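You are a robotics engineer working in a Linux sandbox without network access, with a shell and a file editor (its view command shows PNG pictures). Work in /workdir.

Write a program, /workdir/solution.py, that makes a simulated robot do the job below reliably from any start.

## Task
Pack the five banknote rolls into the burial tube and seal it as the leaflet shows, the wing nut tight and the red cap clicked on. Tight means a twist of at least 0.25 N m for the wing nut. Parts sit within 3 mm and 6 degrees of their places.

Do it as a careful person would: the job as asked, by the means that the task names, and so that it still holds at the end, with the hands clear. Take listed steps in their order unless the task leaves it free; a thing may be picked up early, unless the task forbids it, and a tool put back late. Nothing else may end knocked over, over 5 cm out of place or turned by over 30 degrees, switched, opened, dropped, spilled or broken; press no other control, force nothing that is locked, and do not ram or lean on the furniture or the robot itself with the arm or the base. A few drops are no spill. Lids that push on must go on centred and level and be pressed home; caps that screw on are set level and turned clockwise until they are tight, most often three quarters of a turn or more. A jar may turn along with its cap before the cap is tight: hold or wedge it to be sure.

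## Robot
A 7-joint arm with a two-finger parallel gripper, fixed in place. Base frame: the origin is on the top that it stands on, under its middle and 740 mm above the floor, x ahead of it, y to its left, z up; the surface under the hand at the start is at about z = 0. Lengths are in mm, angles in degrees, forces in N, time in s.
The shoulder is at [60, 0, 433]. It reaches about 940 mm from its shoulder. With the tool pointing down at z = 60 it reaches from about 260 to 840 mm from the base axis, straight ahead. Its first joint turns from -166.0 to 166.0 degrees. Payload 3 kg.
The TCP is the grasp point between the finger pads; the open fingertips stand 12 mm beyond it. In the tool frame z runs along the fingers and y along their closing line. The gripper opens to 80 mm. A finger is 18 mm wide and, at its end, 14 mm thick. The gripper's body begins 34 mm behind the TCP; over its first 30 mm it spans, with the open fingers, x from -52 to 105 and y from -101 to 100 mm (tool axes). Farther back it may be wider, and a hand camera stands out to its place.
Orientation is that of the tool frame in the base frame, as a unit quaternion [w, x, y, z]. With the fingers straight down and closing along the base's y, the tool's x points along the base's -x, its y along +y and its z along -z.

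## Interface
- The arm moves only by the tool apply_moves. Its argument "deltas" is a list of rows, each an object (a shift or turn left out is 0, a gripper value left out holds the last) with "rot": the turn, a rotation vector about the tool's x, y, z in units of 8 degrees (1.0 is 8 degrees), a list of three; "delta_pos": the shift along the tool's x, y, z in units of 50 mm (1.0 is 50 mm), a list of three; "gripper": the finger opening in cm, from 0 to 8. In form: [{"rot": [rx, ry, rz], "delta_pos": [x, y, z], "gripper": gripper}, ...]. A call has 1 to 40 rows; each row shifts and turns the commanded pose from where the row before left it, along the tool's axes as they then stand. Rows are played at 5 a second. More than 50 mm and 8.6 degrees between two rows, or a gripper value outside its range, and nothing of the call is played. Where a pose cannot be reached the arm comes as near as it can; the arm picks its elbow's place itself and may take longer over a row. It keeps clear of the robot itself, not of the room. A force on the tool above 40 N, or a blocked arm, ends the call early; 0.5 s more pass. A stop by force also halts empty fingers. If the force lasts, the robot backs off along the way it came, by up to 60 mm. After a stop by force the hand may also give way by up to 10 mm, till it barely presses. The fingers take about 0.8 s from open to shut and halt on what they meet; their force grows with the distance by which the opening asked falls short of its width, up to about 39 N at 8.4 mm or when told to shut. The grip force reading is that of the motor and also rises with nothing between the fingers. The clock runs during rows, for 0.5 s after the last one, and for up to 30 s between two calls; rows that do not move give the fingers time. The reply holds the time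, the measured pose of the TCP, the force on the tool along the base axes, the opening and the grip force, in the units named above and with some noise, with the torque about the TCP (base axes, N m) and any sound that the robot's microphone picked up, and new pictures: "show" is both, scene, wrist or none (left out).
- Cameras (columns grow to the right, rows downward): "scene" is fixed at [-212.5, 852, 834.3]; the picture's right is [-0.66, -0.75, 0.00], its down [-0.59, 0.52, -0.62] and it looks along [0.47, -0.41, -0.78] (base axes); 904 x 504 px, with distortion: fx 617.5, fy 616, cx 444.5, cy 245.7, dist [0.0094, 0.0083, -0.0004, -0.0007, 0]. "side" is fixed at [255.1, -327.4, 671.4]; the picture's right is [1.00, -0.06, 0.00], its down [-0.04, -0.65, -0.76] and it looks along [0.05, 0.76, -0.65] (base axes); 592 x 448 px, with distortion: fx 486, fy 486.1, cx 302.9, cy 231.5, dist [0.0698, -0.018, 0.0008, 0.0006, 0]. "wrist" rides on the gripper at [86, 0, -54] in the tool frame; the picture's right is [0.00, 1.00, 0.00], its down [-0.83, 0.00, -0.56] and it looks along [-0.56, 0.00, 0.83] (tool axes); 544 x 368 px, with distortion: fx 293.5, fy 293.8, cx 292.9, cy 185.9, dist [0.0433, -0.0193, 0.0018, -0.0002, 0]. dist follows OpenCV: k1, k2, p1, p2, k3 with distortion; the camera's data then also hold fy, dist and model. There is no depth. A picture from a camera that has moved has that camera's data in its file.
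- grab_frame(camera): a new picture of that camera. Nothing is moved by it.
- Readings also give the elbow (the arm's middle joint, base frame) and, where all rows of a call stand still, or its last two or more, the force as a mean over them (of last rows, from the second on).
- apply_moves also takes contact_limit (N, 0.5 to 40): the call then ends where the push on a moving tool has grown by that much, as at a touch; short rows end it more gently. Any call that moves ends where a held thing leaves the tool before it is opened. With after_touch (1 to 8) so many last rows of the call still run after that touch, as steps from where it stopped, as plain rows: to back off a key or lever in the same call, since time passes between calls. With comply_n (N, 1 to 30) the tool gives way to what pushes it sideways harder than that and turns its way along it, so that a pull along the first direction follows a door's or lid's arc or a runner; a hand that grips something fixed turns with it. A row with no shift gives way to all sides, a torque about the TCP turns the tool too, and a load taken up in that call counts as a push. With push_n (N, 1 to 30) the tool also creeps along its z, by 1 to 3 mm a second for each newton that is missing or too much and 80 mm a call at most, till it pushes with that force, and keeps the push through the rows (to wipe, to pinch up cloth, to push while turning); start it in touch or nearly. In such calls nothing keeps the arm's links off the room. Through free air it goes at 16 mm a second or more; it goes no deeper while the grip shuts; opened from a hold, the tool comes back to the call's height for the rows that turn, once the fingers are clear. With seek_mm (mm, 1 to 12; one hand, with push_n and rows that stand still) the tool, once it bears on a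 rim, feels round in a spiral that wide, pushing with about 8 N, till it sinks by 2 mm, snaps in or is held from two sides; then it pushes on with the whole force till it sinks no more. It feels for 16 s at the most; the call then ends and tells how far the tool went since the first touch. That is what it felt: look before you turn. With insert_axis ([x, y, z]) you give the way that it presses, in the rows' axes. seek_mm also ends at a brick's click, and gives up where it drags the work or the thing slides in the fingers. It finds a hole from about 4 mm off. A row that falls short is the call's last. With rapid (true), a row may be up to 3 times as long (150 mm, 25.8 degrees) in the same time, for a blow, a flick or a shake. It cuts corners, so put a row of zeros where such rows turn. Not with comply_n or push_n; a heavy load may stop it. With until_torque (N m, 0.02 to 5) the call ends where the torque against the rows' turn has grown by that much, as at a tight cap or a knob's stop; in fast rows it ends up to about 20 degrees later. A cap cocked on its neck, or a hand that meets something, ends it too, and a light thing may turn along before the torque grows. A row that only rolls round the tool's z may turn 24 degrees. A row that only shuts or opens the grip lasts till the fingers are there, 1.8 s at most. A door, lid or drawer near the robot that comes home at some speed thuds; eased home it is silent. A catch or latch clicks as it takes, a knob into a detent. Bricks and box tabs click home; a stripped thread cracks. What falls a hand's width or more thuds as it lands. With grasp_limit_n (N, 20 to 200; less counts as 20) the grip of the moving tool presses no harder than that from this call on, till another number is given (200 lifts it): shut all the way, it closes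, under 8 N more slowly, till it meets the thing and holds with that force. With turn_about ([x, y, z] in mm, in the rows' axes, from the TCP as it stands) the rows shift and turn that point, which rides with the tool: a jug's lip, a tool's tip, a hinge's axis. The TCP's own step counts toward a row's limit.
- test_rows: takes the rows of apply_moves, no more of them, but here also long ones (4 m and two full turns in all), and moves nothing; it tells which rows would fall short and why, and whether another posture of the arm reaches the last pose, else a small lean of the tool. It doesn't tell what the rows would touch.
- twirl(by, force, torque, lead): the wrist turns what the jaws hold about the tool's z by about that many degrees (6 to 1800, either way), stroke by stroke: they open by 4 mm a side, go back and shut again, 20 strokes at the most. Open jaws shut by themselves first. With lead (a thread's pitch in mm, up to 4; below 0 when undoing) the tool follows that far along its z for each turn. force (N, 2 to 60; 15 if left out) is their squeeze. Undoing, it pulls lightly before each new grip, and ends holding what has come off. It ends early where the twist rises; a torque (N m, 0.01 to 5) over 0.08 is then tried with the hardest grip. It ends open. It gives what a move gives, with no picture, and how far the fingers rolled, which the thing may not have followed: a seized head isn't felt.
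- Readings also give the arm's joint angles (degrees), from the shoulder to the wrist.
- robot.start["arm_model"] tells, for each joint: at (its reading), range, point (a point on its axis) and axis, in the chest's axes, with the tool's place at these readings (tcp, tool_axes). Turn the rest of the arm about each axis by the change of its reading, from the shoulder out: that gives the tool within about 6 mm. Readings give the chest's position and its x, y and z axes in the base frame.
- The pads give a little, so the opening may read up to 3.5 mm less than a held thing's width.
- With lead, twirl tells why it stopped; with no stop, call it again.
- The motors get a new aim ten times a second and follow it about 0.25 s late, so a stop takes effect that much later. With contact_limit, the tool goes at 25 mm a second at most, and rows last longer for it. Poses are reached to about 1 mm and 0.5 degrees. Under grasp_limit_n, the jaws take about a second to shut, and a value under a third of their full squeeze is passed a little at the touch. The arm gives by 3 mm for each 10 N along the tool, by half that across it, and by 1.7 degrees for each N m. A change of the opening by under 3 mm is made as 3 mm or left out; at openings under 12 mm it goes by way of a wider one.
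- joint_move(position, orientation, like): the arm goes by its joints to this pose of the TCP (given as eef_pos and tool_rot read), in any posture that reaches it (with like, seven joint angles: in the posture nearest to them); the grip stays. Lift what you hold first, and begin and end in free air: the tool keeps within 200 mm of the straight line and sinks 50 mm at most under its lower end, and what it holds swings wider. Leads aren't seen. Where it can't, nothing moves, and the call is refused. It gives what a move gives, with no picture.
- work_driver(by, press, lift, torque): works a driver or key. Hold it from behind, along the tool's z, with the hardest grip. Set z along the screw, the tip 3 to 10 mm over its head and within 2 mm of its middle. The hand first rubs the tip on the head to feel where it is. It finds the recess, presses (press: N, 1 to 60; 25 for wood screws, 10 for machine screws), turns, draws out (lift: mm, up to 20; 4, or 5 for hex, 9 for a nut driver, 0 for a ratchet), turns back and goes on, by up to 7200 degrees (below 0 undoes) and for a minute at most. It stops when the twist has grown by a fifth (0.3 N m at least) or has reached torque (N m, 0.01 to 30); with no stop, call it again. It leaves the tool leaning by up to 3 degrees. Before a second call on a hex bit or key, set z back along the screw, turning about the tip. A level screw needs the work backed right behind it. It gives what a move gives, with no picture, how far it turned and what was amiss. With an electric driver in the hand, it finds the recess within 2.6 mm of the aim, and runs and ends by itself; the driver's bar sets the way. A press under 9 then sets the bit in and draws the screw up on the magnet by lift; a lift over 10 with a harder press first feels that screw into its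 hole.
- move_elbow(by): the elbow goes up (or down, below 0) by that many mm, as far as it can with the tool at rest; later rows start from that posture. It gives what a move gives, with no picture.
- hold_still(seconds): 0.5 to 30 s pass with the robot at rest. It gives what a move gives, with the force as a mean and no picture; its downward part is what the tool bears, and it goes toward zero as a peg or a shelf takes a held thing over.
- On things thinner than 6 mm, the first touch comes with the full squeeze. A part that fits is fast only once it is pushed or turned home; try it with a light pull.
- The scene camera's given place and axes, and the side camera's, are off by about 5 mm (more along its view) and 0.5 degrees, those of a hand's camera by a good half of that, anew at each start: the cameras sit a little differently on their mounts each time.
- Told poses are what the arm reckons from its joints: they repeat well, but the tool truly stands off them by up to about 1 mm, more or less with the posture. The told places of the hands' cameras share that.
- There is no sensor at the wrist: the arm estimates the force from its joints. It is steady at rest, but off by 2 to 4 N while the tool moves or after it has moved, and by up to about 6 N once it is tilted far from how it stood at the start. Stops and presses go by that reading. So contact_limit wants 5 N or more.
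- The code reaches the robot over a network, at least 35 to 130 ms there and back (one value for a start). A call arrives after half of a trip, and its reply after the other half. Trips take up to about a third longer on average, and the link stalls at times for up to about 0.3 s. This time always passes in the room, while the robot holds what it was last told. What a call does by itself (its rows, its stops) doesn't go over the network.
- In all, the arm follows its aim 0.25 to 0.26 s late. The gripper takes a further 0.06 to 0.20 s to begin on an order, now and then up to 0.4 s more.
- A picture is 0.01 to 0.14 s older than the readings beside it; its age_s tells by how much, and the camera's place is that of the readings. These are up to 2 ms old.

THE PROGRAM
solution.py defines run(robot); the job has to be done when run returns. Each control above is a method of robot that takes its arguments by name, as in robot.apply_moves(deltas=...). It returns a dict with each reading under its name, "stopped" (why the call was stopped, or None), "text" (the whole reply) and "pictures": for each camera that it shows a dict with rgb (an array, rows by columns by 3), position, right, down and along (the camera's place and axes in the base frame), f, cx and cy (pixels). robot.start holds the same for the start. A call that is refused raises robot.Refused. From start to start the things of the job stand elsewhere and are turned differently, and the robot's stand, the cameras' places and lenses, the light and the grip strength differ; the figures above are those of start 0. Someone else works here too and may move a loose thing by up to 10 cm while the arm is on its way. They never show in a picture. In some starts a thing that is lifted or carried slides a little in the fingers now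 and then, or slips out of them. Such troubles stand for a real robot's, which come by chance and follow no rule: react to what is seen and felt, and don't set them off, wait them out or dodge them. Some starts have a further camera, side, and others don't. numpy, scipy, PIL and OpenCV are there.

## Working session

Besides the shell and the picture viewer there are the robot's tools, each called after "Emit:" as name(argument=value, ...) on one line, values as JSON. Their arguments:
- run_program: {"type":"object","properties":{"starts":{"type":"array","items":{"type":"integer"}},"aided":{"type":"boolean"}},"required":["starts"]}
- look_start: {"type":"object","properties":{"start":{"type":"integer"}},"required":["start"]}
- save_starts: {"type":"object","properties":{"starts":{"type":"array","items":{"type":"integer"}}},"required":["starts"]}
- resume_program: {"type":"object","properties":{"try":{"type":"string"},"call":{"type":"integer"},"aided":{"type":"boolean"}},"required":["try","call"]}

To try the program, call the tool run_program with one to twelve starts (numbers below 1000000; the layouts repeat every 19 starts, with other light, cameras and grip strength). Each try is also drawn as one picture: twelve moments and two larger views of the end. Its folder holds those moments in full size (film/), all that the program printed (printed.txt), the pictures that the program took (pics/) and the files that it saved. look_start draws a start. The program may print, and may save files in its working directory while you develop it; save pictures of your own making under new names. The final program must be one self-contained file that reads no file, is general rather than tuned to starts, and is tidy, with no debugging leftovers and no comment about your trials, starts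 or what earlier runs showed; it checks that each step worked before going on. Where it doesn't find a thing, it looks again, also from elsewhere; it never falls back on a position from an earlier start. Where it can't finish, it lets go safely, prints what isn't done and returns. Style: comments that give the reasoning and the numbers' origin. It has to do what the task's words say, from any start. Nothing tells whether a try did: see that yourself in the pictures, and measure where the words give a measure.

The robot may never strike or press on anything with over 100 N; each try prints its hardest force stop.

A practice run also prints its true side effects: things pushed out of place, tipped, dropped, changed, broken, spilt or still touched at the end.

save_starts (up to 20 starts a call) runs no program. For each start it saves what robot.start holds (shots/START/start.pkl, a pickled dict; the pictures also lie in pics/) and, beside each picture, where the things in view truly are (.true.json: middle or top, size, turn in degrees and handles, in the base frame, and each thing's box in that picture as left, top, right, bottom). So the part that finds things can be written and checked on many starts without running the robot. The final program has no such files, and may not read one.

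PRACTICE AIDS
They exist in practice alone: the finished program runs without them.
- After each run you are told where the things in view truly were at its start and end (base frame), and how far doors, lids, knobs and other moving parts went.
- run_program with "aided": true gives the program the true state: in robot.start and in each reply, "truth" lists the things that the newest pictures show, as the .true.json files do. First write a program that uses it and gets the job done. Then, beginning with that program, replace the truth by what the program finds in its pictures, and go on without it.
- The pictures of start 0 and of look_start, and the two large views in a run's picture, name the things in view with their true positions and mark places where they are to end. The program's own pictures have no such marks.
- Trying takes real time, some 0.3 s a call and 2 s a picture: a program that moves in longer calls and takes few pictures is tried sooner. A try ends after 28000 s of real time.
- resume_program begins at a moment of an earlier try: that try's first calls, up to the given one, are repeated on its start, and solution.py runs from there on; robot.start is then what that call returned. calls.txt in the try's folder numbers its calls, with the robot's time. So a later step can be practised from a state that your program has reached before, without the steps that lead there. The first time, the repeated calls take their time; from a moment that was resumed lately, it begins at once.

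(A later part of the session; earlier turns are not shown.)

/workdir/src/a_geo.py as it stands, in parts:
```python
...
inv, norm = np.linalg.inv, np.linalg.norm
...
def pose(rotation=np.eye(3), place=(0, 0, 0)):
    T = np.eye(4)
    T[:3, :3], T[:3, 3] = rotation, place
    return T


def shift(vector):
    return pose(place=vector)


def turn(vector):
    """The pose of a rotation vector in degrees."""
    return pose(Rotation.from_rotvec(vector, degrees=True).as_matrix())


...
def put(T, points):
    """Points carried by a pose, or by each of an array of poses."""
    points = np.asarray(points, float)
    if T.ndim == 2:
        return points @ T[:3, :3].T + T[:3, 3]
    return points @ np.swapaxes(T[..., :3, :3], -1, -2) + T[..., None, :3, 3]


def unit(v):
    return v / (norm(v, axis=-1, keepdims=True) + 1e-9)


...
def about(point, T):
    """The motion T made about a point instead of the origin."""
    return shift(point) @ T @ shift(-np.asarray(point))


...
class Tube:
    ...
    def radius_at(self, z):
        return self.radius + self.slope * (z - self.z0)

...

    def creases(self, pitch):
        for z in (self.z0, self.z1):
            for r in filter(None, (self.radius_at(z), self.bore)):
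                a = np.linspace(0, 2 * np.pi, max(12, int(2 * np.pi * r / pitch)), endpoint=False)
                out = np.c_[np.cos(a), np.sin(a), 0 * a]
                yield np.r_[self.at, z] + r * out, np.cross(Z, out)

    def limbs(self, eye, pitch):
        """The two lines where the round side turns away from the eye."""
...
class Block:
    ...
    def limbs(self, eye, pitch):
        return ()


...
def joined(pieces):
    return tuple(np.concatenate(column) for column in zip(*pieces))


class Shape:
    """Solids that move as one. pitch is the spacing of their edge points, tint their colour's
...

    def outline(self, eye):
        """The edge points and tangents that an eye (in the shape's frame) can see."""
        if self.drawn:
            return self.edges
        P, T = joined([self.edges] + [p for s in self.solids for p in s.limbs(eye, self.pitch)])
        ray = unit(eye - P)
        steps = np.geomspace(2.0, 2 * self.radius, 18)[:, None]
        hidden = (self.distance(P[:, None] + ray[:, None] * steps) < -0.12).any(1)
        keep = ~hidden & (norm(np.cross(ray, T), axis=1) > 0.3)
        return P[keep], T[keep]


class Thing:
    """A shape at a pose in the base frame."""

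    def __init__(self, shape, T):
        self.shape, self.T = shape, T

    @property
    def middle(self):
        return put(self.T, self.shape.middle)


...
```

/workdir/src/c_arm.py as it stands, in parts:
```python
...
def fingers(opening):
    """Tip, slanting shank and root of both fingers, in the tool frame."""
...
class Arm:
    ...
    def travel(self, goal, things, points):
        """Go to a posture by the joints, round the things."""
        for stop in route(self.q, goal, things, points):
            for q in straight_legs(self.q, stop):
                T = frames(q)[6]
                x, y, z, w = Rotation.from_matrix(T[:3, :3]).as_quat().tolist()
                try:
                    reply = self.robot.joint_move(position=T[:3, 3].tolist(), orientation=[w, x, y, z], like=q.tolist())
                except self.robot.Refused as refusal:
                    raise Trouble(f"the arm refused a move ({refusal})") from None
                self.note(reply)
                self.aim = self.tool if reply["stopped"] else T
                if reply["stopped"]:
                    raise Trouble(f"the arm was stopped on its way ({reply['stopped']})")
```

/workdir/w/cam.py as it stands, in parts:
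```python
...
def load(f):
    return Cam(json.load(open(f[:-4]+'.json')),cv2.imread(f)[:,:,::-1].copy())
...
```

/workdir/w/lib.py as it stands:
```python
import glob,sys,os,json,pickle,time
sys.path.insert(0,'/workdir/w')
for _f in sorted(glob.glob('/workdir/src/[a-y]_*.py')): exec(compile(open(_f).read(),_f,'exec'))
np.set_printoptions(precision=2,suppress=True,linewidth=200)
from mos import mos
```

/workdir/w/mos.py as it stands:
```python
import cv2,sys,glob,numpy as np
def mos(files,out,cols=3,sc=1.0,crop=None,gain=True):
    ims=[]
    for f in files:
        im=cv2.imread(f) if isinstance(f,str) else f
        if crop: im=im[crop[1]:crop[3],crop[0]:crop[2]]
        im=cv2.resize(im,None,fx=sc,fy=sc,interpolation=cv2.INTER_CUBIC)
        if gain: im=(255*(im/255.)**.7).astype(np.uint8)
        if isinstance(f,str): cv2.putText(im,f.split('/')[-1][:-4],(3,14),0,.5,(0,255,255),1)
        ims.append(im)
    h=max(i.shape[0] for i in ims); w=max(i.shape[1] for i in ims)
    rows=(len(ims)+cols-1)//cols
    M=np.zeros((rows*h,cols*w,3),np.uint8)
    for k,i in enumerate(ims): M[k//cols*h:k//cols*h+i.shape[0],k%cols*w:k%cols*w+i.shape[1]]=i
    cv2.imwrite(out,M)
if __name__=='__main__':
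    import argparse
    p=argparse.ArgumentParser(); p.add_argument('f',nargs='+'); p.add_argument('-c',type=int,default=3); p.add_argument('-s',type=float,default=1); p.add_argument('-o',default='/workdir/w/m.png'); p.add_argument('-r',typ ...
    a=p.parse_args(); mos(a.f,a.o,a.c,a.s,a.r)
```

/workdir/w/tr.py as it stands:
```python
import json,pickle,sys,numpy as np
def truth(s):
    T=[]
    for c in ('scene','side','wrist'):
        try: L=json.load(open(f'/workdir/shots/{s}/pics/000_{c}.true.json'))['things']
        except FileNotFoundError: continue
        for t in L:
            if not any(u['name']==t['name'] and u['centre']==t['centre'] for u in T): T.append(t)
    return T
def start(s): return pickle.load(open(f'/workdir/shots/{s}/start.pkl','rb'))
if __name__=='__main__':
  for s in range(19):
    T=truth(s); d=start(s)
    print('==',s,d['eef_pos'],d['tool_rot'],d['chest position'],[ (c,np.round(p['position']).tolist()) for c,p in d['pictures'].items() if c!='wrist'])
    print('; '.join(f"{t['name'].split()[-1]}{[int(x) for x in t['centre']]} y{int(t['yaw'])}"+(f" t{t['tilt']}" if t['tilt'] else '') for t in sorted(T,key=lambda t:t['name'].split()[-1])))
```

View /workdir/start0/pics/000_scene.png

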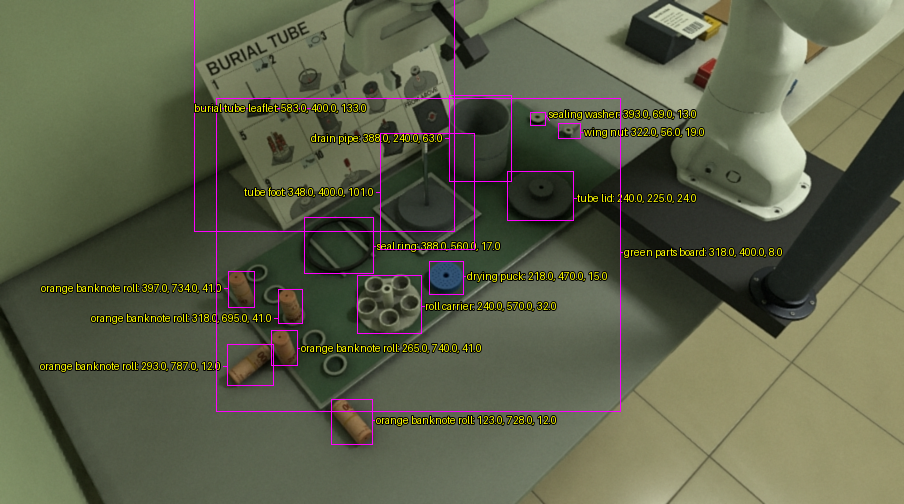

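```bash
cd /workdir; python3 w/tr.py; ls runs/*; ls runs/003*/pics | head -50; cat shots/4/pics/000_scene.true.json | head -c 2500
```

```text
== 0 [309.9, 431.2, 356.6] [0.0, 0.001, 1.0, -0.001] [-0.2, -0.2, 433.1] [('scene', [-212.0, 852.0, 834.0]), ('side', [255.0, -327.0, 671.0])]
board[318, 400, 8] y-90; cap[450, 111, 16] y-165 t90; carrier[240, 570, 32] y-90; foot[348, 400, 101] y-90; leaflet[583, 400, 133] y-90; lid[240, 225, 24] y-90; nut[322, 56, 19] y-107; pipe[388, 240, 63] y-90; puck[218, 470, 15] y-90; ring[388, 560, 17] y-90; roll[397, 734, 41] y162; roll[265, 740, 41] y-1; roll[318, 695, 41] y-90; roll[293, 787, 12] y-174 t90; roll[123, 728, 12] y-90 t90; washer[393, 69, 13] y-176
== 1 [150.0, -504.2, 294.5] [0.0, 0.0, 1.0, 0.0] [-0.1, 0.1, 433.1] [('scene', [-608.0, -401.0, 758.0]), ('side', [-1184.0, -544.0, 1226.0])]
board[189, -260, 8] y-135; cap[-58, -566, 8] y1 t90; carrier[255, -85, 32] y-135; foot[211, -281, 101] y-135; leaflet[377, -447, 133] y-135; lid[11, -329, 24] y-135; nut[-23, -498, 19] y91; pipe[96, -444, 63] y-43; puck[168, -153, 15] y51; ring[352, -197, 17] y-135; roll[493, -231, 12] y-140 t90; roll[437, -91, 41] y-135; roll[568, -177, 12] y-133 t90; roll[420, -16, 41] y52; washer[69, -563, 13] y126
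== 2 [476.8, -90.6, 306.3] [0.0, -0.001, 1.0, 0.0] [0.0, 0.1, 432.8] [('scene', [79.0, -719.0, 755.0]), ('side', [-74.0, -1279.0, 1230.0])]
board[318, -50, 8] y-90; cap[464, -373, 16] y-102 t90; carrier[240, 120, 32] y-90; foot[348, -50, 101] y-90; leaflet[583, -50, 133] y-90; lid[240, -225, 24] y-90; nut[204, -411, 11] y14; pipe[388, -210, 63] y-90; puck[241, -5, 15] y-16; ring[388, 110, 17] y-90; roll[270, 298, 41] y28; roll[480, 310, 33] y94; roll[500, 216, 12] y90 t90; roll[402, 288, 41] y91; roll[184, 289, 41] y159; washer[443, -315, 13] y73
== 3 [455.4, 325.8, 312.9] [0.0, -0.001, 1.0, -0.001] [-0.1, -0.1, 433.1] [('scene', [260.0, -696.0, 738.0]), ('side', [-257.0, 492.0, 803.0])]
board[318, 50, 8] y-90; cap[433, -293, 16] y170 t90; carrier[240, 220, 32] y-90; foot[348, 50, 101] y-90; leaflet[583, 50, 133] y-90; lid[240, -125, 24] y-90; nut[197, -329, 8] y13 t126; pipe[388, -110, 63] y-90; puck[236, 10, 15] y-41; ring[388, 210, 17] y-90; roll[509, 302, 12] y90 t90; roll[357, 386, 41] y-147; roll[294, 370, 41] y-90; roll[180, 371, 41] y57; roll[240, 393, 41] y44; washer[290, -297, 13] y-118
== 4 [477.0, 87.9, 329.4] [0.0, -0.001, 1.0, 0.0] [-0.0, 0.0, 432.9] [('scene', [458.0, -738.0, 703.0]), ('side', [-143.0, -678.0, 703.0])]
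board[318, 0, 8] y-90; cap[209, -385, 7] y-1 t90; carrier[240, 170, 32] y-90; foot[348, 0, 101] y-90; leaflet[583, 0, 133] y-90; lid[240, -175, 24] y-90; nut[495, -330, 9] y85 t90; pipe[375, -185, 63] y9; puck[226, -51, 15] y175; ring[388, 160, 17] y-90; roll[286, 392, 12] y-8 t90; roll[373, 295, 41] y-90; roll[318, 295, 41] y-90; roll[361, 349, 41] y-147; roll[377, 398, 12] y2 t90; washer[387, -295, 13] y-113
== 5 [481.3, -65.3, 279.7] [0.001, 0.0, 1.0, 0.0] [0.0, -0.2, 433.1] [('scene', [-784.0, -586.0, 835.0]), ('side', [-7.0, -682.0, 898.0])]
board[225, -225, 8] y-135; cap[13, -504, 16] y-154 t90; carrier[290, -50, 32] y-135; foot[246, -246, 101] y-135; leaflet[412, -412, 133] y-135; lid[46, -293, 24] y-135; nut[98, -551, 19] y125; pipe[175, -368, 63] y38; puck[221, -122, 15] y-139; ring[387, -161, 17] y-135; roll[503, -141, 41] y40; roll[520, 45, 12] y136 t90; roll[602, -133, 12] y-131 t90; roll[393, 90, 41] y-39; roll[516, -41, 41] y-118; washer[-116, -397, 9] y60 t18
== 6 [308.8, 374.7, 268.2] [0.0, 0.0, 1.0, 0.0] [0.2, 0.0, 433.0] [('scene', [51.0, -670.0, 687.0]), ('side', [420.0, -1301.0, 1109.0])]
board[318, 50, 8] y-90; cap[317, -297, 15] y17 t90; carrier[240, 220, 32] y-90; foot[348, 50, 101] y-90; lid[240, -125, 24] y-90; nut[441, -285, 19] y178; pipe[388, -121, 63] y-139; puck[218, 120, 15] y-90; ring[388, 210, 17] y-90; roll[465, 385, 41] y9; roll[373, 345, 41] y-90; roll[320, 382, 41] y22; roll[262, 377, 41] y32; roll[170, 345, 41] y18; washer[262, -305, 11] y112 t27
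== 7 [213.1, 362.7, 263.6] [0.0, -0.001, 1.0, 0.0] [0.1, 0.2, 433.1] [('scene', [399.0, -498.0, 570.0]), ('side', [403.0, -692.0, 852.0])]
board[318, 400, 8] y-90; cap[293, 60, 16] y-101 t90; carrier[240, 570, 32] y-90; foot[348, 400, 101] y-90; leaflet[583, 400, 133] y-90; lid[240, 225, 24] y-90; nut[450, 39, 14] y-110 t31; pipe[388, 240, 63] y-90; puck[233, 464, 15] y-40; ring[388, 560, 17] y-90; roll[425, 729, 41] y170; roll[455, 661, 41] y-3; roll[295, 737, 41] y123; roll[132, 699, 12] y-91 t90; roll[215, 801, 12] y0 t90; washer[386, 47, 11] y30 t30
== 8 [196.0, 455.1, 263.5] [0.0, 0.0, 1.0, 0.0] [0.0, -0.0, 433.1] [('scene', [221.0, -497.0, 571.0]), ('side', [279.0, -396.0, 747.0])]
board[318, 300, 8] y-90; cap[349, -49, 16] y-1 t90; carrier[240, 470, 32] y-90; foot[348, 300, 101] y-90; leaflet[583, 300, 133] y-90; lid[240, 125, 24] y-90; nut[442, 52, 19] y3; pipe[388, 140, 63] y-90; puck[218, 370, 15] y-90; ring[388, 460, 17] y-90; roll[124, 622, 12] y91 t90; roll[508, 555, 12] y-92 t90; roll[370, 649, 41] y121; roll[300, 643, 41] y-22; roll[478, 660, 33] y29; washer[370, 5, 13] y135
== 9 [436.1, 121.9, 272.5] [0.0, 0.001, 1.0, 0.0] [0.1, 0.1, 433.0] [('scene', [470.0, -632.0, 761.0]), ('side', [-70.0, -1146.0, 492.0])]
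board[318, 0, 8] y-90; cap[466, -304, 16] y128 t90; carrier[240, 170, 32] y-90; foot[348, 0, 101] y-90; leaflet[583, 0, 133] y-90; lid[240, -175, 24] y-90; nut[366, -327, 19] y89; pipe[395, -186, 63] y11; puck[218, 70, 15] y-90; ring[388, 160, 17] y-90; roll[367, 341, 41] y82; roll[191, 340, 41] y172; roll[448, 342, 41] y-77; roll[312, 400, 12] y177 t90; roll[208, 295, 41] y-90; washer[313, -338, 13] y-41
== 10 [225.8, -403.2, 252.4] [0.0, 0.002, 1.0, 0.001] [0.1, -0.0, 433.1] [('scene', [-447.0, -378.0, 690.0]), ('side', [-1026.0, -629.0, 1096.0])]
board[296, -154, 8] y-135; cap[60, -373, 16] y163 t90; carrier[361, 21, 32] y-135; foot[317, -175, 101] y-135; leaflet[483, -341, 133] y-135; lid[117, -223, 24] y-135; nut[-24, -297, 19] y8; pipe[232, -317, 63] y-135; puck[247, -79, 15] y-154; ring[458, -91, 17] y-135; roll[681, 22, 12] y134 t90; roll[532, 49, 41] y-78; roll[598, 29, 41] y97; roll[593, 106, 12] y-44 t90; roll[470, 152, 41] y124; washer[134, -458, 13] y-147
== 11 [485.5, 13.5, 280.0] [0.001, -0.001, 1.0, -0.001] [0.1, 0.1, 432.9] [('scene', [12.0, -418.0, 890.0]), ('side', [100.0, -1376.0, 974.0])]
board[318, 0, 8] y-90; cap[186, -336, 16] y24 t90; carrier[240, 170, 32] y-90; foot[348, 0, 101] y-90; leaflet[583, 0, 133] y-90; lid[240, -175, 24] y-90; nut[370, -327, 19] y2; pipe[388, -160, 63] y-90; puck[218, 70, 15] y-90; ring[388, 160, 17] y-90; roll[405, 346, 41] y-45; roll[277, 340, 41] y-144; roll[323, 327, 41] y-176; roll[512, 259, 12] y90 t90; roll[244, 395, 12] y178 t90; washer[207, -297, 13] y-179
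== 12 [417.3, 334.2, 292.9] [0.0, 0.0, 1.0, 0.0] [0.0, 0.1, 433.1] [('scene', [399.0, -498.0, 730.0]), ('side', [411.0, -747.0, 650.0])]
cap[480, -265, 7] y0 t90; carrier[240, 170, 32] y-90; foot[348, 0, 101] y-90; leaflet[582, 17, 133] y-89; lid[240, -175, 24] y-90; nut[393, -349, 19] y-113; pipe[388, -160, 63] y-90; puck[218, 70, 15] y-90; ring[388, 160, 17] y-90; roll[208, 296, 41] y88; roll[286, 394, 12] y0 t90; roll[342, 318, 41] y-40; roll[196, 344, 41] y3; roll[440, 342, 41] y-27; washer[413, -295, 13] y-90
== 13 [484.7, -20.8, 273.7] [0.0, -0.001, 1.0, 0.0] [-0.1, -0.0, 433.1] [('scene', [-382.0, -920.0, 963.0]), ('side', [310.0, -854.0, 795.0])]
board[318, -200, 8] y-90; cap[265, -595, 8] y-52 t90; carrier[240, -30, 32] y-90; foot[348, -200, 101] y-90; leaflet[583, -200, 133] y-90; lid[240, -375, 24] y-90; nut[294, -528, 19] y148; pipe[388, -360, 63] y-90; puck[218, -130, 15] y-90; ring[388, -40, 17] y-90; roll[428, 95, 41] y-90; roll[398, 139, 41] y-93; roll[356, 196, 12] y179 t90; roll[307, 130, 41] y85; roll[525, 63, 12] y-80 t90; washer[375, -539, 13] y-90
== 14 [512.3, 226.8, 315.8] [0.001, 0.0, 1.0, 0.0] [-0.1, 0.1, 432.9] [('scene', [-209.0, 574.0, 831.0]), ('side', [392.0, -496.0, 882.0])]
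board[318, 50, 8] y-90; cap[454, -268, 15] y-97 t90; carrier[240, 220, 32] y-90; foot[348, 50, 101] y-90; leaflet[583, 50, 133] y-90; lid[240, -125, 24] y-90; nut[402, -248, 19] y84; pipe[397, -97, 63] y-17; puck[218, 120, 15] y-90; ring[388, 210, 17] y-90; roll[115, 348, 12] y90 t90; roll[467, 295, 41] y12; roll[346, 351, 41] y34; roll[399, 382, 41] y80; roll[285, 434, 12] y-7 t90; washer[267, -299, 13] y-157
== 15 [420.7, 241.9, 336.1] [0.0, 0.0, 1.0, 0.0] [0.1, 0.0, 433.0] [('scene', [-117.0, 822.0, 829.0]), ('side', [516.0, -768.0, 782.0])]
board[318, 300, 8] y-90; cap[405, -34, 16] y-50 t90; carrier[240, 470, 32] y-90; foot[348, 300, 101] y-90; leaflet[582, 290, 133] y-90; lid[240, 125, 24] y-90; nut[283, -26, 19] y21; pipe[395, 114, 63] y93; puck[218, 370, 15] y-90; ring[388, 460, 17] y-90; roll[524, 559, 12] y-85 t90; roll[339, 618, 41] y91; roll[437, 640, 41] y-133; roll[209, 641, 41] y-139; roll[278, 644, 41] y106; washer[447, -2, 13] y-109
== 16 [475.8, -96.6, 344.7] [0.001, 0.0, 1.0, 0.0] [0.2, 0.1, 433.0] [('scene', [60.0, -801.0, 637.0]), ('side', [-85.0, -1438.0, 1006.0])]
board[318, -50, 8] y-90; cap[435, -395, 16] y26 t90; carrier[240, 120, 32] y-90; foot[348, -50, 101] y-90; leaflet[583, -50, 133] y-90; lid[240, -225, 24] y-90; nut[223, -356, 19] y15; pipe[366, -183, 63] y-90; puck[218, 20, 15] y-90; ring[388, 110, 17] y-90; roll[461, 275, 41] y17; roll[465, 229, 41] y133; roll[331, 333, 12] y179 t90; roll[283, 338, 12] y178 t90; roll[206, 341, 12] y177 t90; washer[197, -411, 9] y156 t19
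== 17 [324.6, 238.0, 360.0] [0.001, 0.0, 1.0, 0.001] [0.1, -0.1, 433.0] [('scene', [361.0, -636.0, 756.0]), ('side', [-726.0, -1709.0, 904.0])]
board[318, 50, 8] y-90; cap[349, -289, 16] y123 t90; carrier[240, 220, 32] y-90; foot[348, 50, 101] y-90; leaflet[583, 50, 133] y-90; lid[240, -125, 24] y-90; nut[191, -290, 19] y140; pipe[394, -140, 63] y-69; puck[238, 55, 15] y-80; ring[388, 210, 17] y-90; roll[414, 458, 33] y-127; roll[512, 308, 12] y-88 t90; roll[242, 387, 41] y23; roll[263, 345, 41] y-90; roll[135, 436, 12] y43 t90; washer[426, -304, 11] y13 t29
== 18 [502.8, 187.2, 258.3] [0.0, 0.0, 1.0, 0.0] [0.1, -0.1, 433.0] [('scene', [566.0, -876.0, 1017.0]), ('side', [-89.0, -659.0, 694.0])]
board[318, 0, 8] y-90; cap[198, -334, 15] y66 t90; carrier[240, 170, 32] y-90; foot[348, 0, 101] y-90; leaflet[580, -46, 133] y-90; lid[240, -175, 24] y-90; nut[362, -331, 19] y76; pipe[388, -160, 63] y-90; puck[234, -36, 15] y87; ring[388, 160, 17] y-90; roll[341, 314, 41] y0; roll[215, 402, 12] y-167 t90; roll[397, 340, 41] y169; roll[263, 295, 41] y-90; roll[308, 397, 12] y-176 t90; washer[420, -338, 13] y-51
runs/002_start4:
calls.txt
film
film.png
pics
printed.txt
solution.py

runs/003_start4:
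calls.txt
film
film.png
pics
printed.txt
solution.py

runs/004_start4:
calls.txt
film
film.png
pics
printed.txt
solution.py

runs/005_start4:
calls.txt
film
film.png
pics
printed.txt
solution.py
000_scene.json
000_scene.png
000_side.json
000_side.png
000_wrist.json
000_wrist.png
002_scene.json
002_scene.png
002_wrist.json
002_wrist.png
003_scene.json
003_scene.png
003_wrist.json
003_wrist.png
004_wrist.json
004_wrist.png
005_wrist.json
005_wrist.png
007_wrist.json
007_wrist.png
008_wrist.json
008_wrist.png
010_wrist.json
010_wrist.png
011_wrist.json
011_wrist.png
013_wrist.json
013_wrist.png
014_wrist.json
014_wrist.png
016_wrist.json
016_wrist.png
017_wrist.json
017_wrist.png
019_wrist.json
019_wrist.png
020_wrist.json
020_wrist.png
022_wrist.json
022_wrist.png
023_wrist.json
023_wrist.png
025_wrist.json
025_wrist.png
026_wrist.json
026_wrist.png
028_wrist.json
028_wrist.png
029_wrist.json
029_wrist.png
{"time_s": 0.0, "things": [{"name": "seal ring", "centre": [388.0, 160.0, 17.0], "size": [116.0, 116.0, 6.0], "yaw": -90.0, "tilt": 0, "foot_top_z": [14.0, 20.0], "box": [518, 208, 571, 242]}, {"name": "drying puck", "centre": [226.0, -51.0, 15.0], "size": [54.0, 54.0, 14.0], "yaw": 175.0, "tilt": 0, "foot_top_z": [8.0, 22.0], "box": [431, 259, 458, 282]}, {"name": "roll carrier", "centre": [240.0, 170.0, 32.0], "size": [101.0, 101.0, 48.0], "yaw": -90.0, "tilt": 0, "foot_top_z": [8.0, 56.0], "box": [459, 193, 503, 225]}, {"name": "orange banknote roll", "centre": [286.0, 392.0, 12.0], "size": [24.0, 24.0, 65.0], "yaw": -8.0, "tilt": 90, "foot_top_z": [-5.0, 29.0], "box": [512, 157, 530, 176]}, {"name": "orange banknote roll", "centre": [373.0, 295.0, 41.0], "size": [24.0, 24.0, 65.0], "yaw": -90.0, "tilt": 0, "foot_top_z": [8.0, 73.0], "box": [543, 169, 557, 194]}, {"name":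 "orange banknote roll", "centre": [318.0, 295.0, 41.0], "size": [24.0, 24.0, 65.0], "yaw": -90.0, "tilt": 0, "foot_top_z": [8.0, 73.0], "box": [521, 165, 533, 190]}, {"name": "orange banknote roll", "centre": [361.0, 349.0, 41.0], "size": [24.0, 24.0, 65.0], "yaw": -147.0, "tilt": 0, "foot_top_z": [8.0, 73.0], "box": [541, 157, 555, 183]}, {"name": "orange banknote roll", "centre": [377.0, 398.0, 12.0], "size": [24.0, 24.0, 65.0], "yaw": 2.0, "tilt": 90, "foot_top_z": [-4.0, 29.0], "box": [553, 161, 562, 182]}, {"name": "drain pipe", "centre": [375.0, -185.0, 63.0], "size": [110.0, 110.0, 110.0], "yaw": 9.0, "tilt": 0, "foot_top_z": [8.0, 118.0], "box": [469, 275, 541, 369]}, {"name": "tube lid", "centre": [240.0, -175.0, 24.0], "size": [116.0, 116.0, 32.0], "yaw": -90.0, "tilt": 0, "foot_top_z": [8.0, 40.0], "box": [398, 290, 463, 340]}, {"name": "sealing washer", "centre": [387.0, -295.0, 13.0], "size": [30.0, 30.0, 9.0], "yaw": -113.0, "tilt": 0, "foot_top_z": [8.0, 17.0], "box": [482, 385, 502, 406]}, {"name": "wing nut", "centre": [495.0, -330.0, 9.0], "size": [50.0, 19.0, 22.0], "yaw": 85.0, "tilt": 90, "foot_top_z": [-7.0, 25.0], "box": [547, 422, 567, 457]}, {"name": "rod cap", "centre": [209.0, -385.0, 7.0], "size": [15.0, 15.0, 23.0], "yaw": -1.0, "tilt": 90, "foot_top_z": [-1.0, 16.0], "box": [356, 405, 371, 422]}, {"name": "burial tube leaflet", "centre": [583.0, 0.0, 133.0], "size": [420.0, 193.0, 265.0], "yaw": -90.0, "tilt": 0, "foot_top_z": [0.0, 265.0], "box": [562, 131, 722, 409]}, {"name": "tube foot", "centre": [348.0, 0.0, 101.0], "size": [120.0, 120.0, 186.0], "ya
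```

```bash
cd /workdir; python3 w/mos.py runs/003_start4/pics/*_wrist.png -c 4 -s 0.75; python3 - <<'E'
import cv2
for i in range(4): print(cv2.imread(f'/workdir/w/l{i}.png').shape)
E
ls runs/002_start4/pics runs/004_start4/pics runs/005_start4/pics | grep png
```

```text
(920, 1360, 3)
(1400, 1600, 3)
(1400, 1600, 3)
(1400, 1600, 3)
000_scene.png
000_side.png
000_wrist.png
002_wrist.png
003_wrist.png
004_wrist.png
006_wrist.png
007_wrist.png
008_wrist.png
009_wrist.png
011_wrist.png
012_wrist.png
013_wrist.png
014_wrist.png
015_wrist.png
017_wrist.png
000_scene.png
000_side.png
000_wrist.png
002_scene.png
004_scene.png
006_scene.png
008_scene.png
009_side.png
011_scene.png
012_side.png
014_scene.png
015_side.png
017_wrist.png
021_wrist.png
025_wrist.png
029_wrist.png
033_wrist.png
037_wrist.png
042_wrist.png
046_wrist.png
050_wrist.png
054_wrist.png
058_wrist.png
062_wrist.png
065_wrist.png
069_wrist.png
074_wrist.png
077_wrist.png
000_scene.png
000_side.png
000_wrist.png
049_wrist.png
051_wrist.png
053_wrist.png
055_wrist.png
056_wrist.png
```

View /workdir/w/m.png

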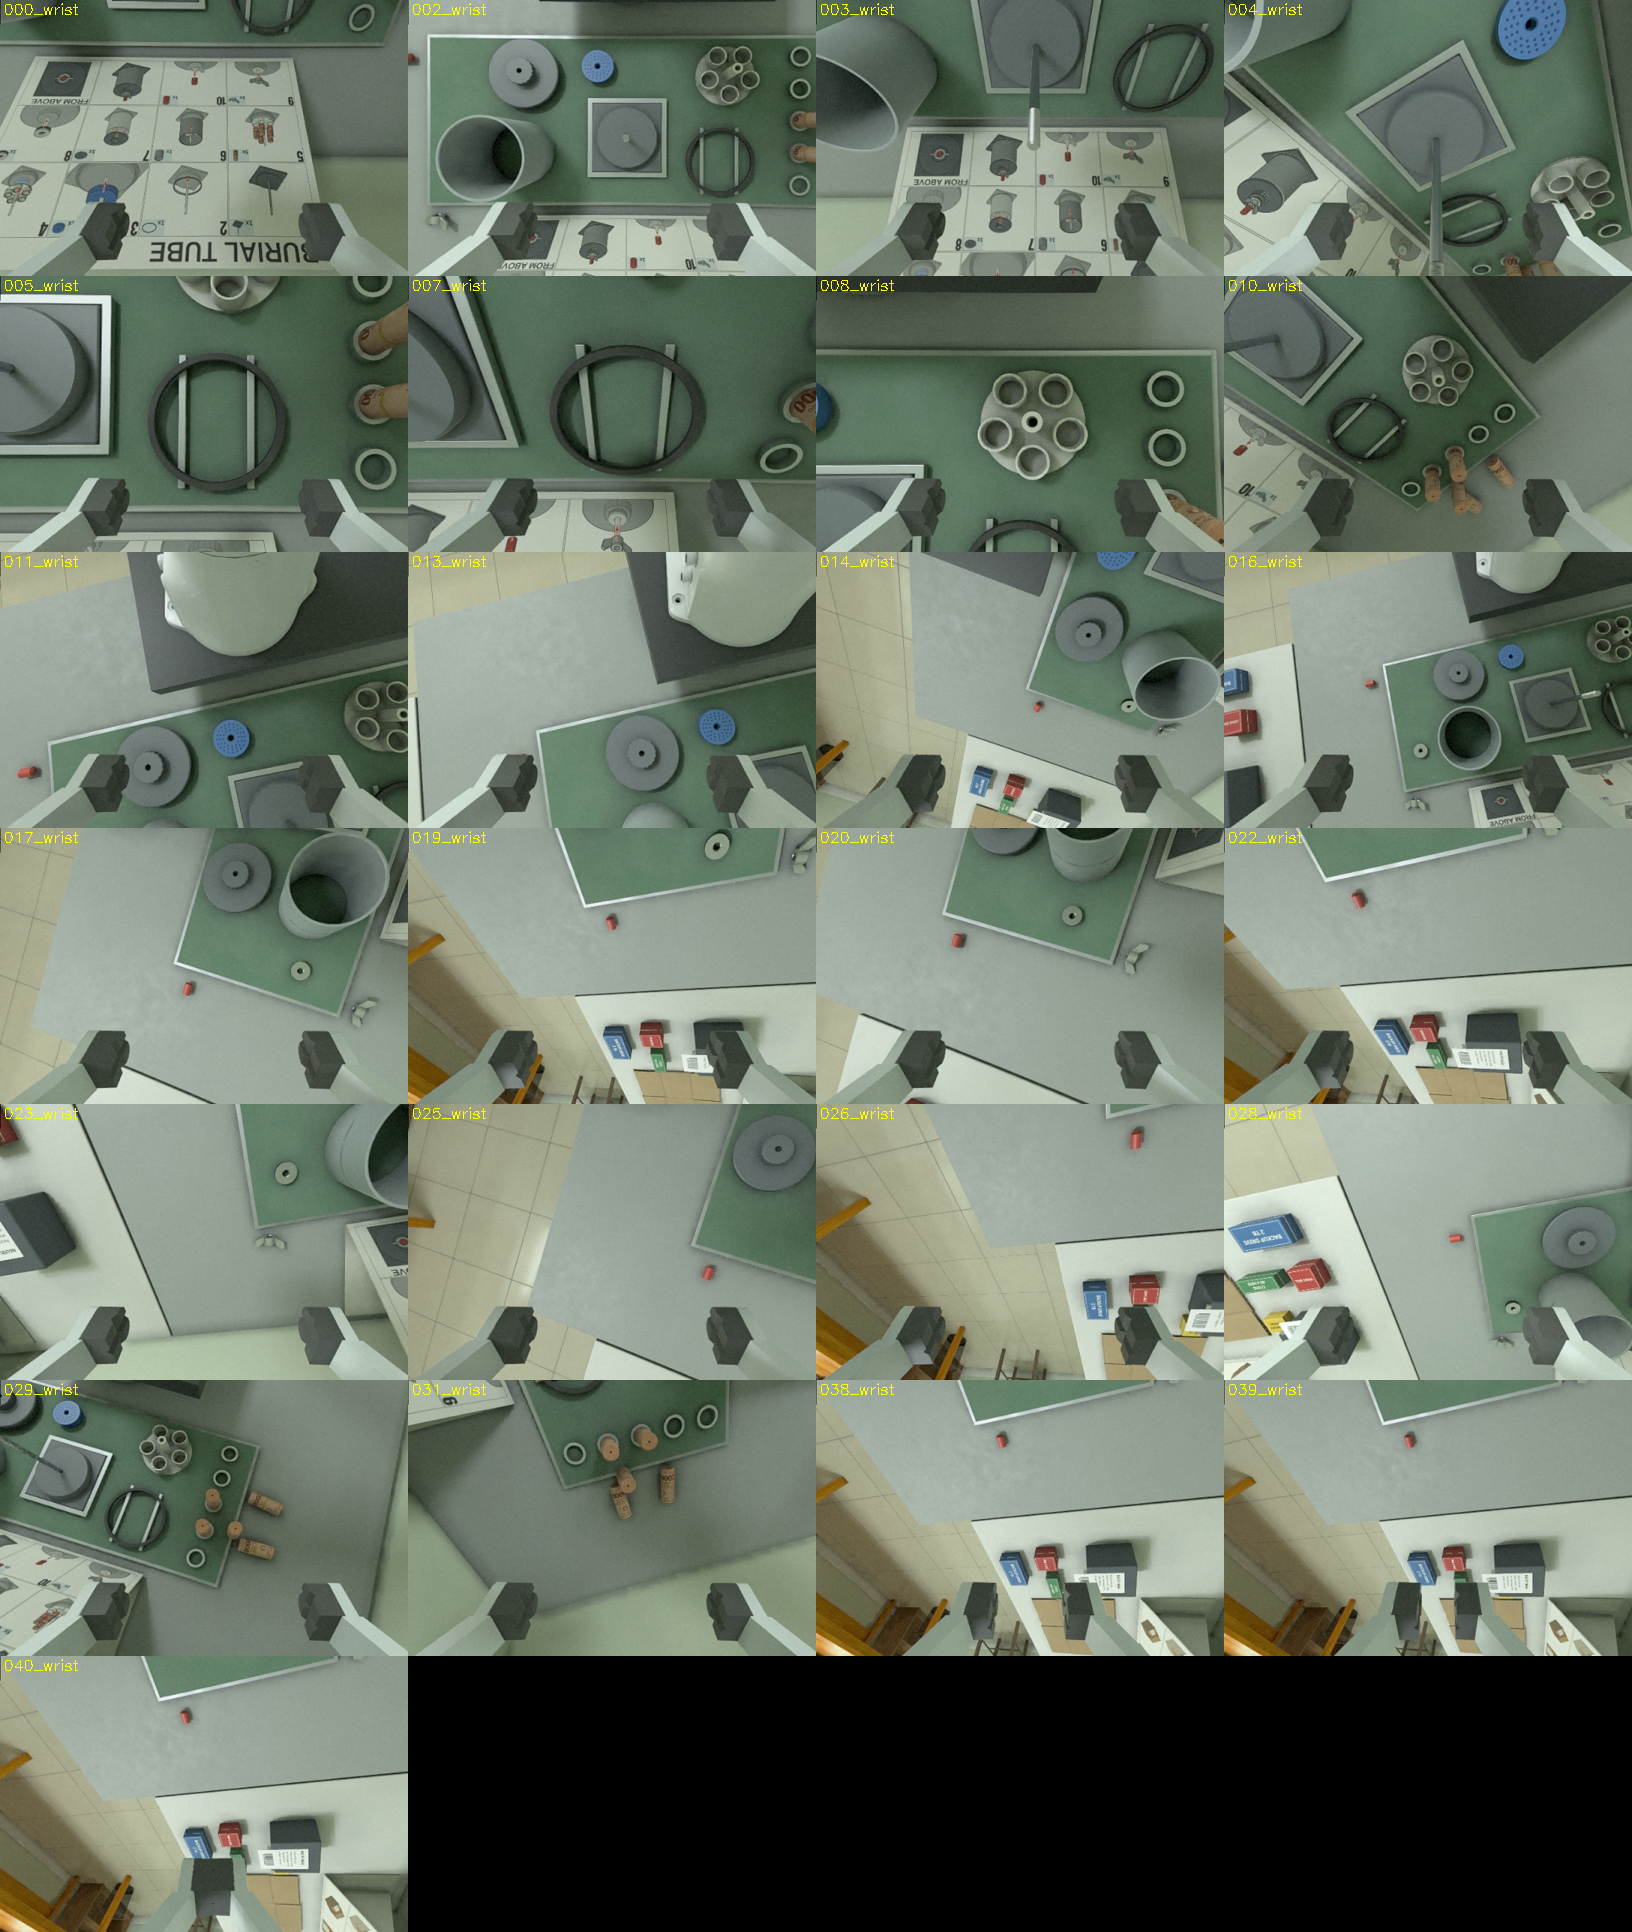

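```bash
cd /workdir; python3 - <<'E'
import re
s=open('src/a_geo.py').read()
s=s.replace('''    def creases(self, pitch):
        for z in (self.z0, self.z1):''','''    def blocks(self, P, D, grow):
        """Whether the lines from P to P + D pass through the solid, grown by so much."""
        p, d = P[:, :2] - self.at, D[:, :2]
        a, b = (d * d).sum(1) + 1e-9, (p * d).sum(1)
        radius = min(self.radius, self.radius_at(self.z1)) + grow
        half = np.sqrt(np.maximum(b * b - a * ((p * p).sum(1) - radius ** 2), 0))
        ends = (np.array([[self.z0 - grow], [self.z1 + grow]]) - P[:, 2]) / (D[:, 2] + 1e-9)
        first = np.maximum(np.maximum((-b - half) / a, ends.min(0)), 0)
        last = np.minimum(np.minimum((-b + half) / a, ends.max(0)), 1)
        widest = np.maximum(norm(p + d * first[:, None], axis=1), norm(p + d * last[:, None], axis=1))
        return (first < last) & (widest > (self.bore and self.bore - grow))

    def creases(self, pitch):
        for z in (self.z0, self.z1):''')
s=s.replace('''    def creases(self, pitch):
        on = np.abs''','''    def blocks(self, P, D, grow):
        outside, rate = self.planes[:, :3] @ P.T + self.planes[:, 3:] - grow, self.planes[:, :3] @ D.T + 1e-9
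        meets = -outside / rate
        return np.where(rate < 0, meets, 0).max(0, initial=0) < np.where(rate > 0, meets, 1).min(0, initial=1)

    def creases(self, pitch):
        on = np.abs''')
a=s.index('    def outline(self, eye):'); b=s.index('class Thing:')
s=s[:a]+'''    def blocks(self, P, eye, grow=-0.15):
        return np.any([s.blocks(P, eye - P, grow) for s in self.solids], axis=0)

    def outline(self, eye):
        """The edge points and tangents that an eye (in the shape's frame) can see."""
        if self.drawn:
            return self.edges
        P, T = joined([self.edges] + [p for s in self.solids for p in s.limbs(eye, self.pitch)])
        keep = ~self.blocks(P, eye) & (norm(np.cross(unit(eye - P), T), axis=1) > 0.3)
        return P[keep], T[keep]


'''+s[b:]
s=s.rstrip()+'''


def hidden(points, eye, things, grow=-0.15):
    """Which points lie behind any of the things, as seen from the eye."""
    out, rays = np.zeros(len(points), bool), unit(points - eye)
    for thing in things:
        near = np.flatnonzero(norm(np.cross(rays, thing.middle - eye), axis=1) < thing.shape.radius + grow + 1)
        if len(near):
            back = inv(thing.T)
            out[near] |= thing.shape.blocks(put(back, points[near]), put(back, eye), grow)
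    return out

'''
open('src/a_geo.py','w').write(s)
E
cat > src/d_eye.py <<'E'

# ---------------------------------------------------------------------------------------------
# Pictures

def sample(image, uv, method=cv2.INTER_LINEAR):
    """An image's values at any array of pixel places."""
    flat = uv.reshape(-1, 2).astype(np.float32)
    rows = np.resize(flat, (len(flat) // 1024 + 1, 1024, 2))       # remap wants a 2-D map
    out = cv2.remap(image, rows, None, method, borderMode=cv2.BORDER_REPLICATE)
    return out.reshape((-1,) + image.shape[2:])[:len(flat)].reshape(uv.shape[:-1] + image.shape[2:])


def blur(image, sigma):
    return cv2.GaussianBlur(image, (0, 0), sigma)


class View:
    """A picture with its camera. T is the camera's pose: the told one, corrected by mount."""

    def __init__(self, picture, mount=np.eye(4)):
        u, _, v = np.linalg.svd(np.array([picture[k] for k in ("right", "down", "along")], float).T)
        self.told = pose(u @ v, picture["position"])
        self.T = self.told @ mount
        self.focal = np.array([picture["f"], picture.get("fy", picture["f"])])
        self.centre = np.array([picture["cx"], picture["cy"]])
        self.dist = np.array(picture.get("dist", np.zeros(5)), float)
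        self.rgb = np.asarray(picture["rgb"], np.float32)
        self.size = np.array(self.rgb.shape[1::-1])
        self.clear = np.pad(np.ones(self.size[::-1] - 6, np.uint8), 3)

    @property
    def eye(self):
        return self.T[:3, 3]

    def pixels(self, P):
        """Pixel places of points; those behind the camera land outside the picture."""
        C = (P - self.eye) @ self.T[:3, :3]
        depth = np.maximum(C[..., 2], 1e-3)
        x, y = C[..., 0] / depth, C[..., 1] / depth
        k1, k2, p1, p2, k3 = self.dist
        r = np.minimum(x * x + y * y, 1.6)      # beyond the corners the lens formula folds back
        g = 1 + r * (k1 + r * (k2 + r * k3)) + 2 * np.clip(p1 * y + p2 * x, -0.1, 0.1)
        return np.stack([x * g + p2 * r, y * g + p1 * r], -1) * self.focal + self.centre

    def sees(self, uv):
        u, v = np.moveaxis(np.clip(uv + 0.5, 0, self.size - 1).astype(int), -1, 0)
        return self.clear[v, u] > 0

    def ground(self, uv, z):
        """Where the rays of pixels meet the level z; far away if they don't."""
        flat = cv2.undistortPoints(((uv - self.centre) / self.focal).reshape(-1, 1, 2), np.eye(3), self.dist)[:, 0]
        rays = np.c_[flat, np.ones(len(flat))] @ self.T[:3, :3].T
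        return self.eye + rays * ((z - self.eye[2]) / np.minimum(rays[:, 2:], -1e-3))

    def cover(self, points, margin):
        """Leave out of all searches what lies within the outline of these points."""
        hull = cv2.convexHull(self.pixels(points).clip(-3000, 3000).round().astype(np.int32))
        cv2.fillConvexPoly(self.clear, hull, 0)
        cv2.polylines(self.clear, [hull], True, 0, 2 * margin)

    @cached_property
    def smooth(self):
        """The picture with its grain eased, scaled so that steps count alike in light and shade."""
        return blur(self.rgb, 0.7) / np.sqrt(blur(self.rgb.mean(2), 12) + 10)[..., None]

    @cached_property
    def slopes(self):
        """Each pixel's edge as a complex number: its strength, in units of the grain, and twice the
        angle of its normal, so that light-on-dark and dark-on-light are the same."""
        g = cv2.Sobel(self.smooth, -1, 1, 0) + 1j * cv2.Sobel(self.smooth, -1, 0, 1)
        doubled = (g * g).sum(2)
        strength = np.sqrt(np.abs(doubled)) + 1e-6
        return doubled / strength / max(np.median(strength), 0.5)

    @cached_property
    def grain(self):
        return max(np.median(norm(self.smooth[:, 1:] - self.smooth[:, :-1], axis=2)), 0.1)

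    def field(self, sigma):
        """The edges levelled to 0..1 against their neighbourhood and spread by sigma pixels."""
        strength = np.abs(self.slopes).astype(np.float32)
        level = self.slopes / (np.maximum(cv2.dilate(strength, np.ones((3, 3))), strength) + 3)
        return blur(np.dstack([level.real, level.imag]).astype(np.float32), sigma) * max(1, 0.9 * sigma)

    @cached_property
    def fields(self):
        return {"fine": self.field(0.4), "coarse": self.field(1.6)}

    @cached_property
    def edgels(self):
        """The pixels on the crests of edges, and the edges' directions there."""
        strength = np.abs(self.slopes).astype(np.float32)
        v, u = np.nonzero((strength > 4) & (self.clear > 0))
        uv, half = np.c_[u, v].astype(float), np.angle(self.slopes[v, u]) / 2
        normal = np.c_[np.cos(half), np.sin(half)]
        crest = strength[v, u] >= np.maximum(sample(strength, uv + normal), sample(strength, uv - normal))
        return uv[crest], normal[crest] @ [[0, 1], [-1, 0]]

    @cached_property
    def tints(self):
        """Masks of the kit's colours, from log(red / green) and log(blue / green) after the
        picture's own greys are set to 0. The bounds lie halfway from grey to each colour."""
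        log = np.log(blur(self.rgb, 0.9) + 4)
        a, b = log[..., 0] - log[..., 1], log[..., 2] - log[..., 1]
        grey = np.hypot(a + 0.05, b + 0.05) < 0.2
        if grey.mean() > 0.03:
            a, b = a - np.median(a[grey]), b - np.median(b[grey])
        lit = self.rgb.max(2) > 25
        masks = {"green": (a < -0.2) & (b < -0.15), "blue": (a < -0.25) & (b > 0.25),
                 "orange": (a > 0.25) & (a < 0.9) & (b < -0.4 * a) & (b < -0.15), "red": (a > 0.6) & (b > -0.3 * a)}
        return {name: (mask & lit).astype(np.float32) for name, mask in masks.items()}

    def likeness(self, P, T, grade):
        """How well the picture's edges run along model edges: about 0 by chance, up to 1."""
        uv = self.pixels(P)
        d = unit(self.pixels(P + T * 0.2) - uv)
        edge = sample(self.fields[grade], uv)
        seen = self.sees(uv)
        return seen * (edge[..., 0] * (d[..., 1] ** 2 - d[..., 0] ** 2) - 2 * edge[..., 1] * d[..., 0] * d[..., 1]), seen

    def outline(self, thing, others):
        """The thing's edge points and tangents that this picture can show, and their share of all."""
        P, T = thing.shape.outline(put(inv(thing.T), self.eye))
        P, T = put(thing.T, P), T @ thing.T[:3, :3].T
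        keep = self.sees(self.pixels(P))
        keep[keep] = ~hidden(P[keep], self.eye, others)
        return P[keep], T[keep], keep.mean()

    def sightings(self, thing, others, reach):
        """For the thing's edge points: the point, how many pixels its image moves across the edge
        for each mm along the base axes, and how far off (up to reach) the picture's edge is."""
        P, T, _ = self.outline(thing, others)
        uv, side = self.pixels(P), unit(np.cross(P - self.eye, T))
        along = unit(self.pixels(P + T * 0.1) - uv)
        across = along @ [[0, 1], [-1, 0]]
        gain = side * ((self.pixels(P + side * 0.1) - uv) * across).sum(1, keepdims=True) / 0.1
        s = np.arange(-reach - 1, reach + 1.01, 0.5)
        line = uv[:, None] + across[:, None] * s[:, None]
        profile = sum(sample(self.smooth, line + k * along[:, None], cv2.INTER_CUBIC) for k in (-1.3, 0, 1.3)) / 3
        step = norm(profile[:, 2:] - profile[:, :-2], axis=2)
        before, here, after, s = step[:, :-2], step[:, 1:-1], step[:, 2:], s[2:-2]
        merit = here * (here >= before) * (here >= after) * np.exp(-0.85 * (s / reach) ** 2)
        best = np.arange(len(P)), merit.argmax(1)
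        before, here, after = before[best], here[best], after[best]
        offset = s[best[1]] + 0.25 * (before - after) / np.minimum(before - 2 * here + after, -1e-6)
        found = (merit[best] > 0) & (here > 1.6 * self.grain)
        return P[found], gain[found], offset[found]


def motion(x, centre):
    """A small shift and turn (six numbers) about a centre."""
    return shift(x[:3]) @ about(centre, turn(x[3:]))


def levers(P, gain, centre):
    """Pixels of offset for each of the six numbers of a motion about the centre."""
    return np.c_[gain, np.radians(np.cross(P - centre, gain))]


def robust_step(J, offsets, reach, so_far):
    """The step that best explains the offsets, in units of each unknown's expected size. Stray
    edges are weighted down; errors of neighbouring points are alike, so each counts as 0.7 px."""
    step = np.zeros(J.shape[1])
    for _ in range(4):
        weights = 2 / (1 + ((offsets - J @ step) / (reach / 4)) ** 2)
        step = np.linalg.solve(J.T @ (J * weights[:, None]) + np.eye(len(step)), J.T @ (weights * offsets) - so_far)
    return step


def fit(thing, views, others, slack, reaches=(5, 3.5, 2.5, 2, 1.5), axes=np.eye(3)):
    """The thing moved onto its edges in the views. slack is how far it may be off: three shifts
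    and three turns, along the given axes."""
    basis, total = np.kron(np.eye(2), axes) * slack, np.zeros(6)
    for reach in reaches:
        P, gain, offsets = joined(view.sightings(thing, others, reach) for view in views)
        step = robust_step(levers(P, gain, thing.middle) @ basis, offsets, reach, total)
        total += step
        thing = Thing(thing.shape, motion(basis @ step, thing.middle) @ thing.T)
    return thing


def evidence(thing, views, others):
    """The mean likeness of the thing's visible edges, and how many whole sights that rests on."""
    total = sights = 0.0
    for view in views:
        P, T, share = view.outline(thing, others)
        if len(P):
            total, sights = total + share * view.likeness(P, T, "fine")[0].mean(), sights + share
    return total / (sights + 0.1), sights

E
cat >> w/lib.py <<'E'
def pic(f):
    d=json.load(open(f[:-4]+'.json')); d['rgb']=cv2.imread(f)[:,:,::-1].copy(); return d
def rundir(n): return glob.glob(f'/workdir/runs/{n:03d}_*')[0]
def wpic(run,n,cam='wrist'): return pic(f'{rundir(run)}/pics/{n:03d}_{cam}.png')
def draw(view,things,others=(),zoom=None,size=440,label='',sc=1.5,mask=False):
    im=(255*(view.rgb[:,:,::-1]/255.)**.75).astype(np.uint8)
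    if mask: im[view.clear==0]//=2
    uvs=[view.pixels(view.outline(t,[o for o in list(others)+list(things) if o is not t])[0]) for t in things]
    if zoom is not None:
        u=view.pixels(put(zoom.T,zoom.shape.skin)).clip(0,view.size); m=(u.min(0)+u.max(0))/2; s=size/2/((u.max(0)-u.min(0)).max()/2+10); W=(size,size); o=size/2-s*m
    else: s=sc; o=np.zeros(2); W=tuple((view.size*s).astype(int))
    im=cv2.warpAffine(im,np.array([[s,0,o[0]],[0,s,o[1]]]),W,flags=cv2.INTER_CUBIC)
    for k,uv in enumerate(uvs):
        for u in uv*s+o: cv2.circle(im,(int(u[0]*16),int(u[1]*16)),12,[(0,0,255),(0,255,255),(255,0,255),(255,255,0)][k%4],-1,cv2.LINE_AA,4)
    cv2.putText(im,label,(3,14),0,.5,(0,255,255),1); return im
E
cat > w/t1.py <<'E'
exec(open('/workdir/w/lib.py').read())
print(json.load(open(rundir(3)+'/pics/002_wrist.json')))
mount=shift([2.3,-0.56,0.63])@turn([-0.24,-0.05,-0.4])
CAM=pose(np.array([[0,1,0],[-.829,0,-.559],[-.559,0,.829]]).T,[86,0,-54])
ims=[]
for n,o in((19,80),(38,40),(39,20),(40,0)):
    v=View(wpic(3,n),mount); tool=v.told@inv(CAM)
    f=Thing(Shape(fingers(o),1.5),tool)
    ims.append(draw(v,[f],sc=2.6)[560:])
mos(ims,'/workdir/w/m.png',1,gain=False)
E
python3 w/t1.py; grep -n "" runs/003_start4/calls.txt | tail -5 | cut -c1-200; tail -22 runs/003_start4/solution.py
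```

```text
{'position': [348.5, 0.5, 400.4], 'right': [-0.0009, 1.0, -0.0022], 'down': [1.0, 0.0009, 0.0067], 'along': [0.0067, -0.0022, -1.0], 'f': 293.5, 'cx': 292.9, 'cy': 185.9, 'fy': 293.8, 'dist': [0.0433, -0.0193, 0.0018, -0.0002, 0], 'model': 'radial', 'age_s': 0.128}
26:26 88.6 s apply_moves
27:27 88.6 s grab_frame
28:28 90.5 s apply_moves
29:29 91.5 s apply_moves
30:30 92.5 s apply_moves
    look([388,160,17],0,-34,190)
    look([388,160,17],0,0,170)
    look([240,170,30],0,-34,190)
    look([240,170,30],60,0,190)
    look([226,-51,22],0,-34,190)
    look([240,-175,30],0,-34,200)
    look([240,-175,30],-60,0,190)
    look([375,-185,118],0,-34,190)
    look([387,-295,13],-60,-34,170)
    look([387,-295,13],-90,0,170)
    look([495,-330,9],-60,-34,150)
    look([495,-330,9],-90,0,150)
    look([495,-330,9],0,0,150)
    look([209,-385,7],-60,-34,150)
    look([209,-385,7],-90,0,150)
    look([209,-385,7],0,0,150)
    look([330,350,40],30,-34,230)
    look([330,350,40],90,0,200)
    a.go((np.r_[a.p[:2],300],None),([420,-250,200],down(0)))
    a.go(([420,-330,150],down(0)),show='scene'); robot.grab_frame(camera='side')
    a.go(([420,-330,150],down(-90)),show='scene'); robot.grab_frame(camera='side')
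    a.grip(30,show='wrist');a.grip(15,show='wrist');a.grip(0,show='both')
```

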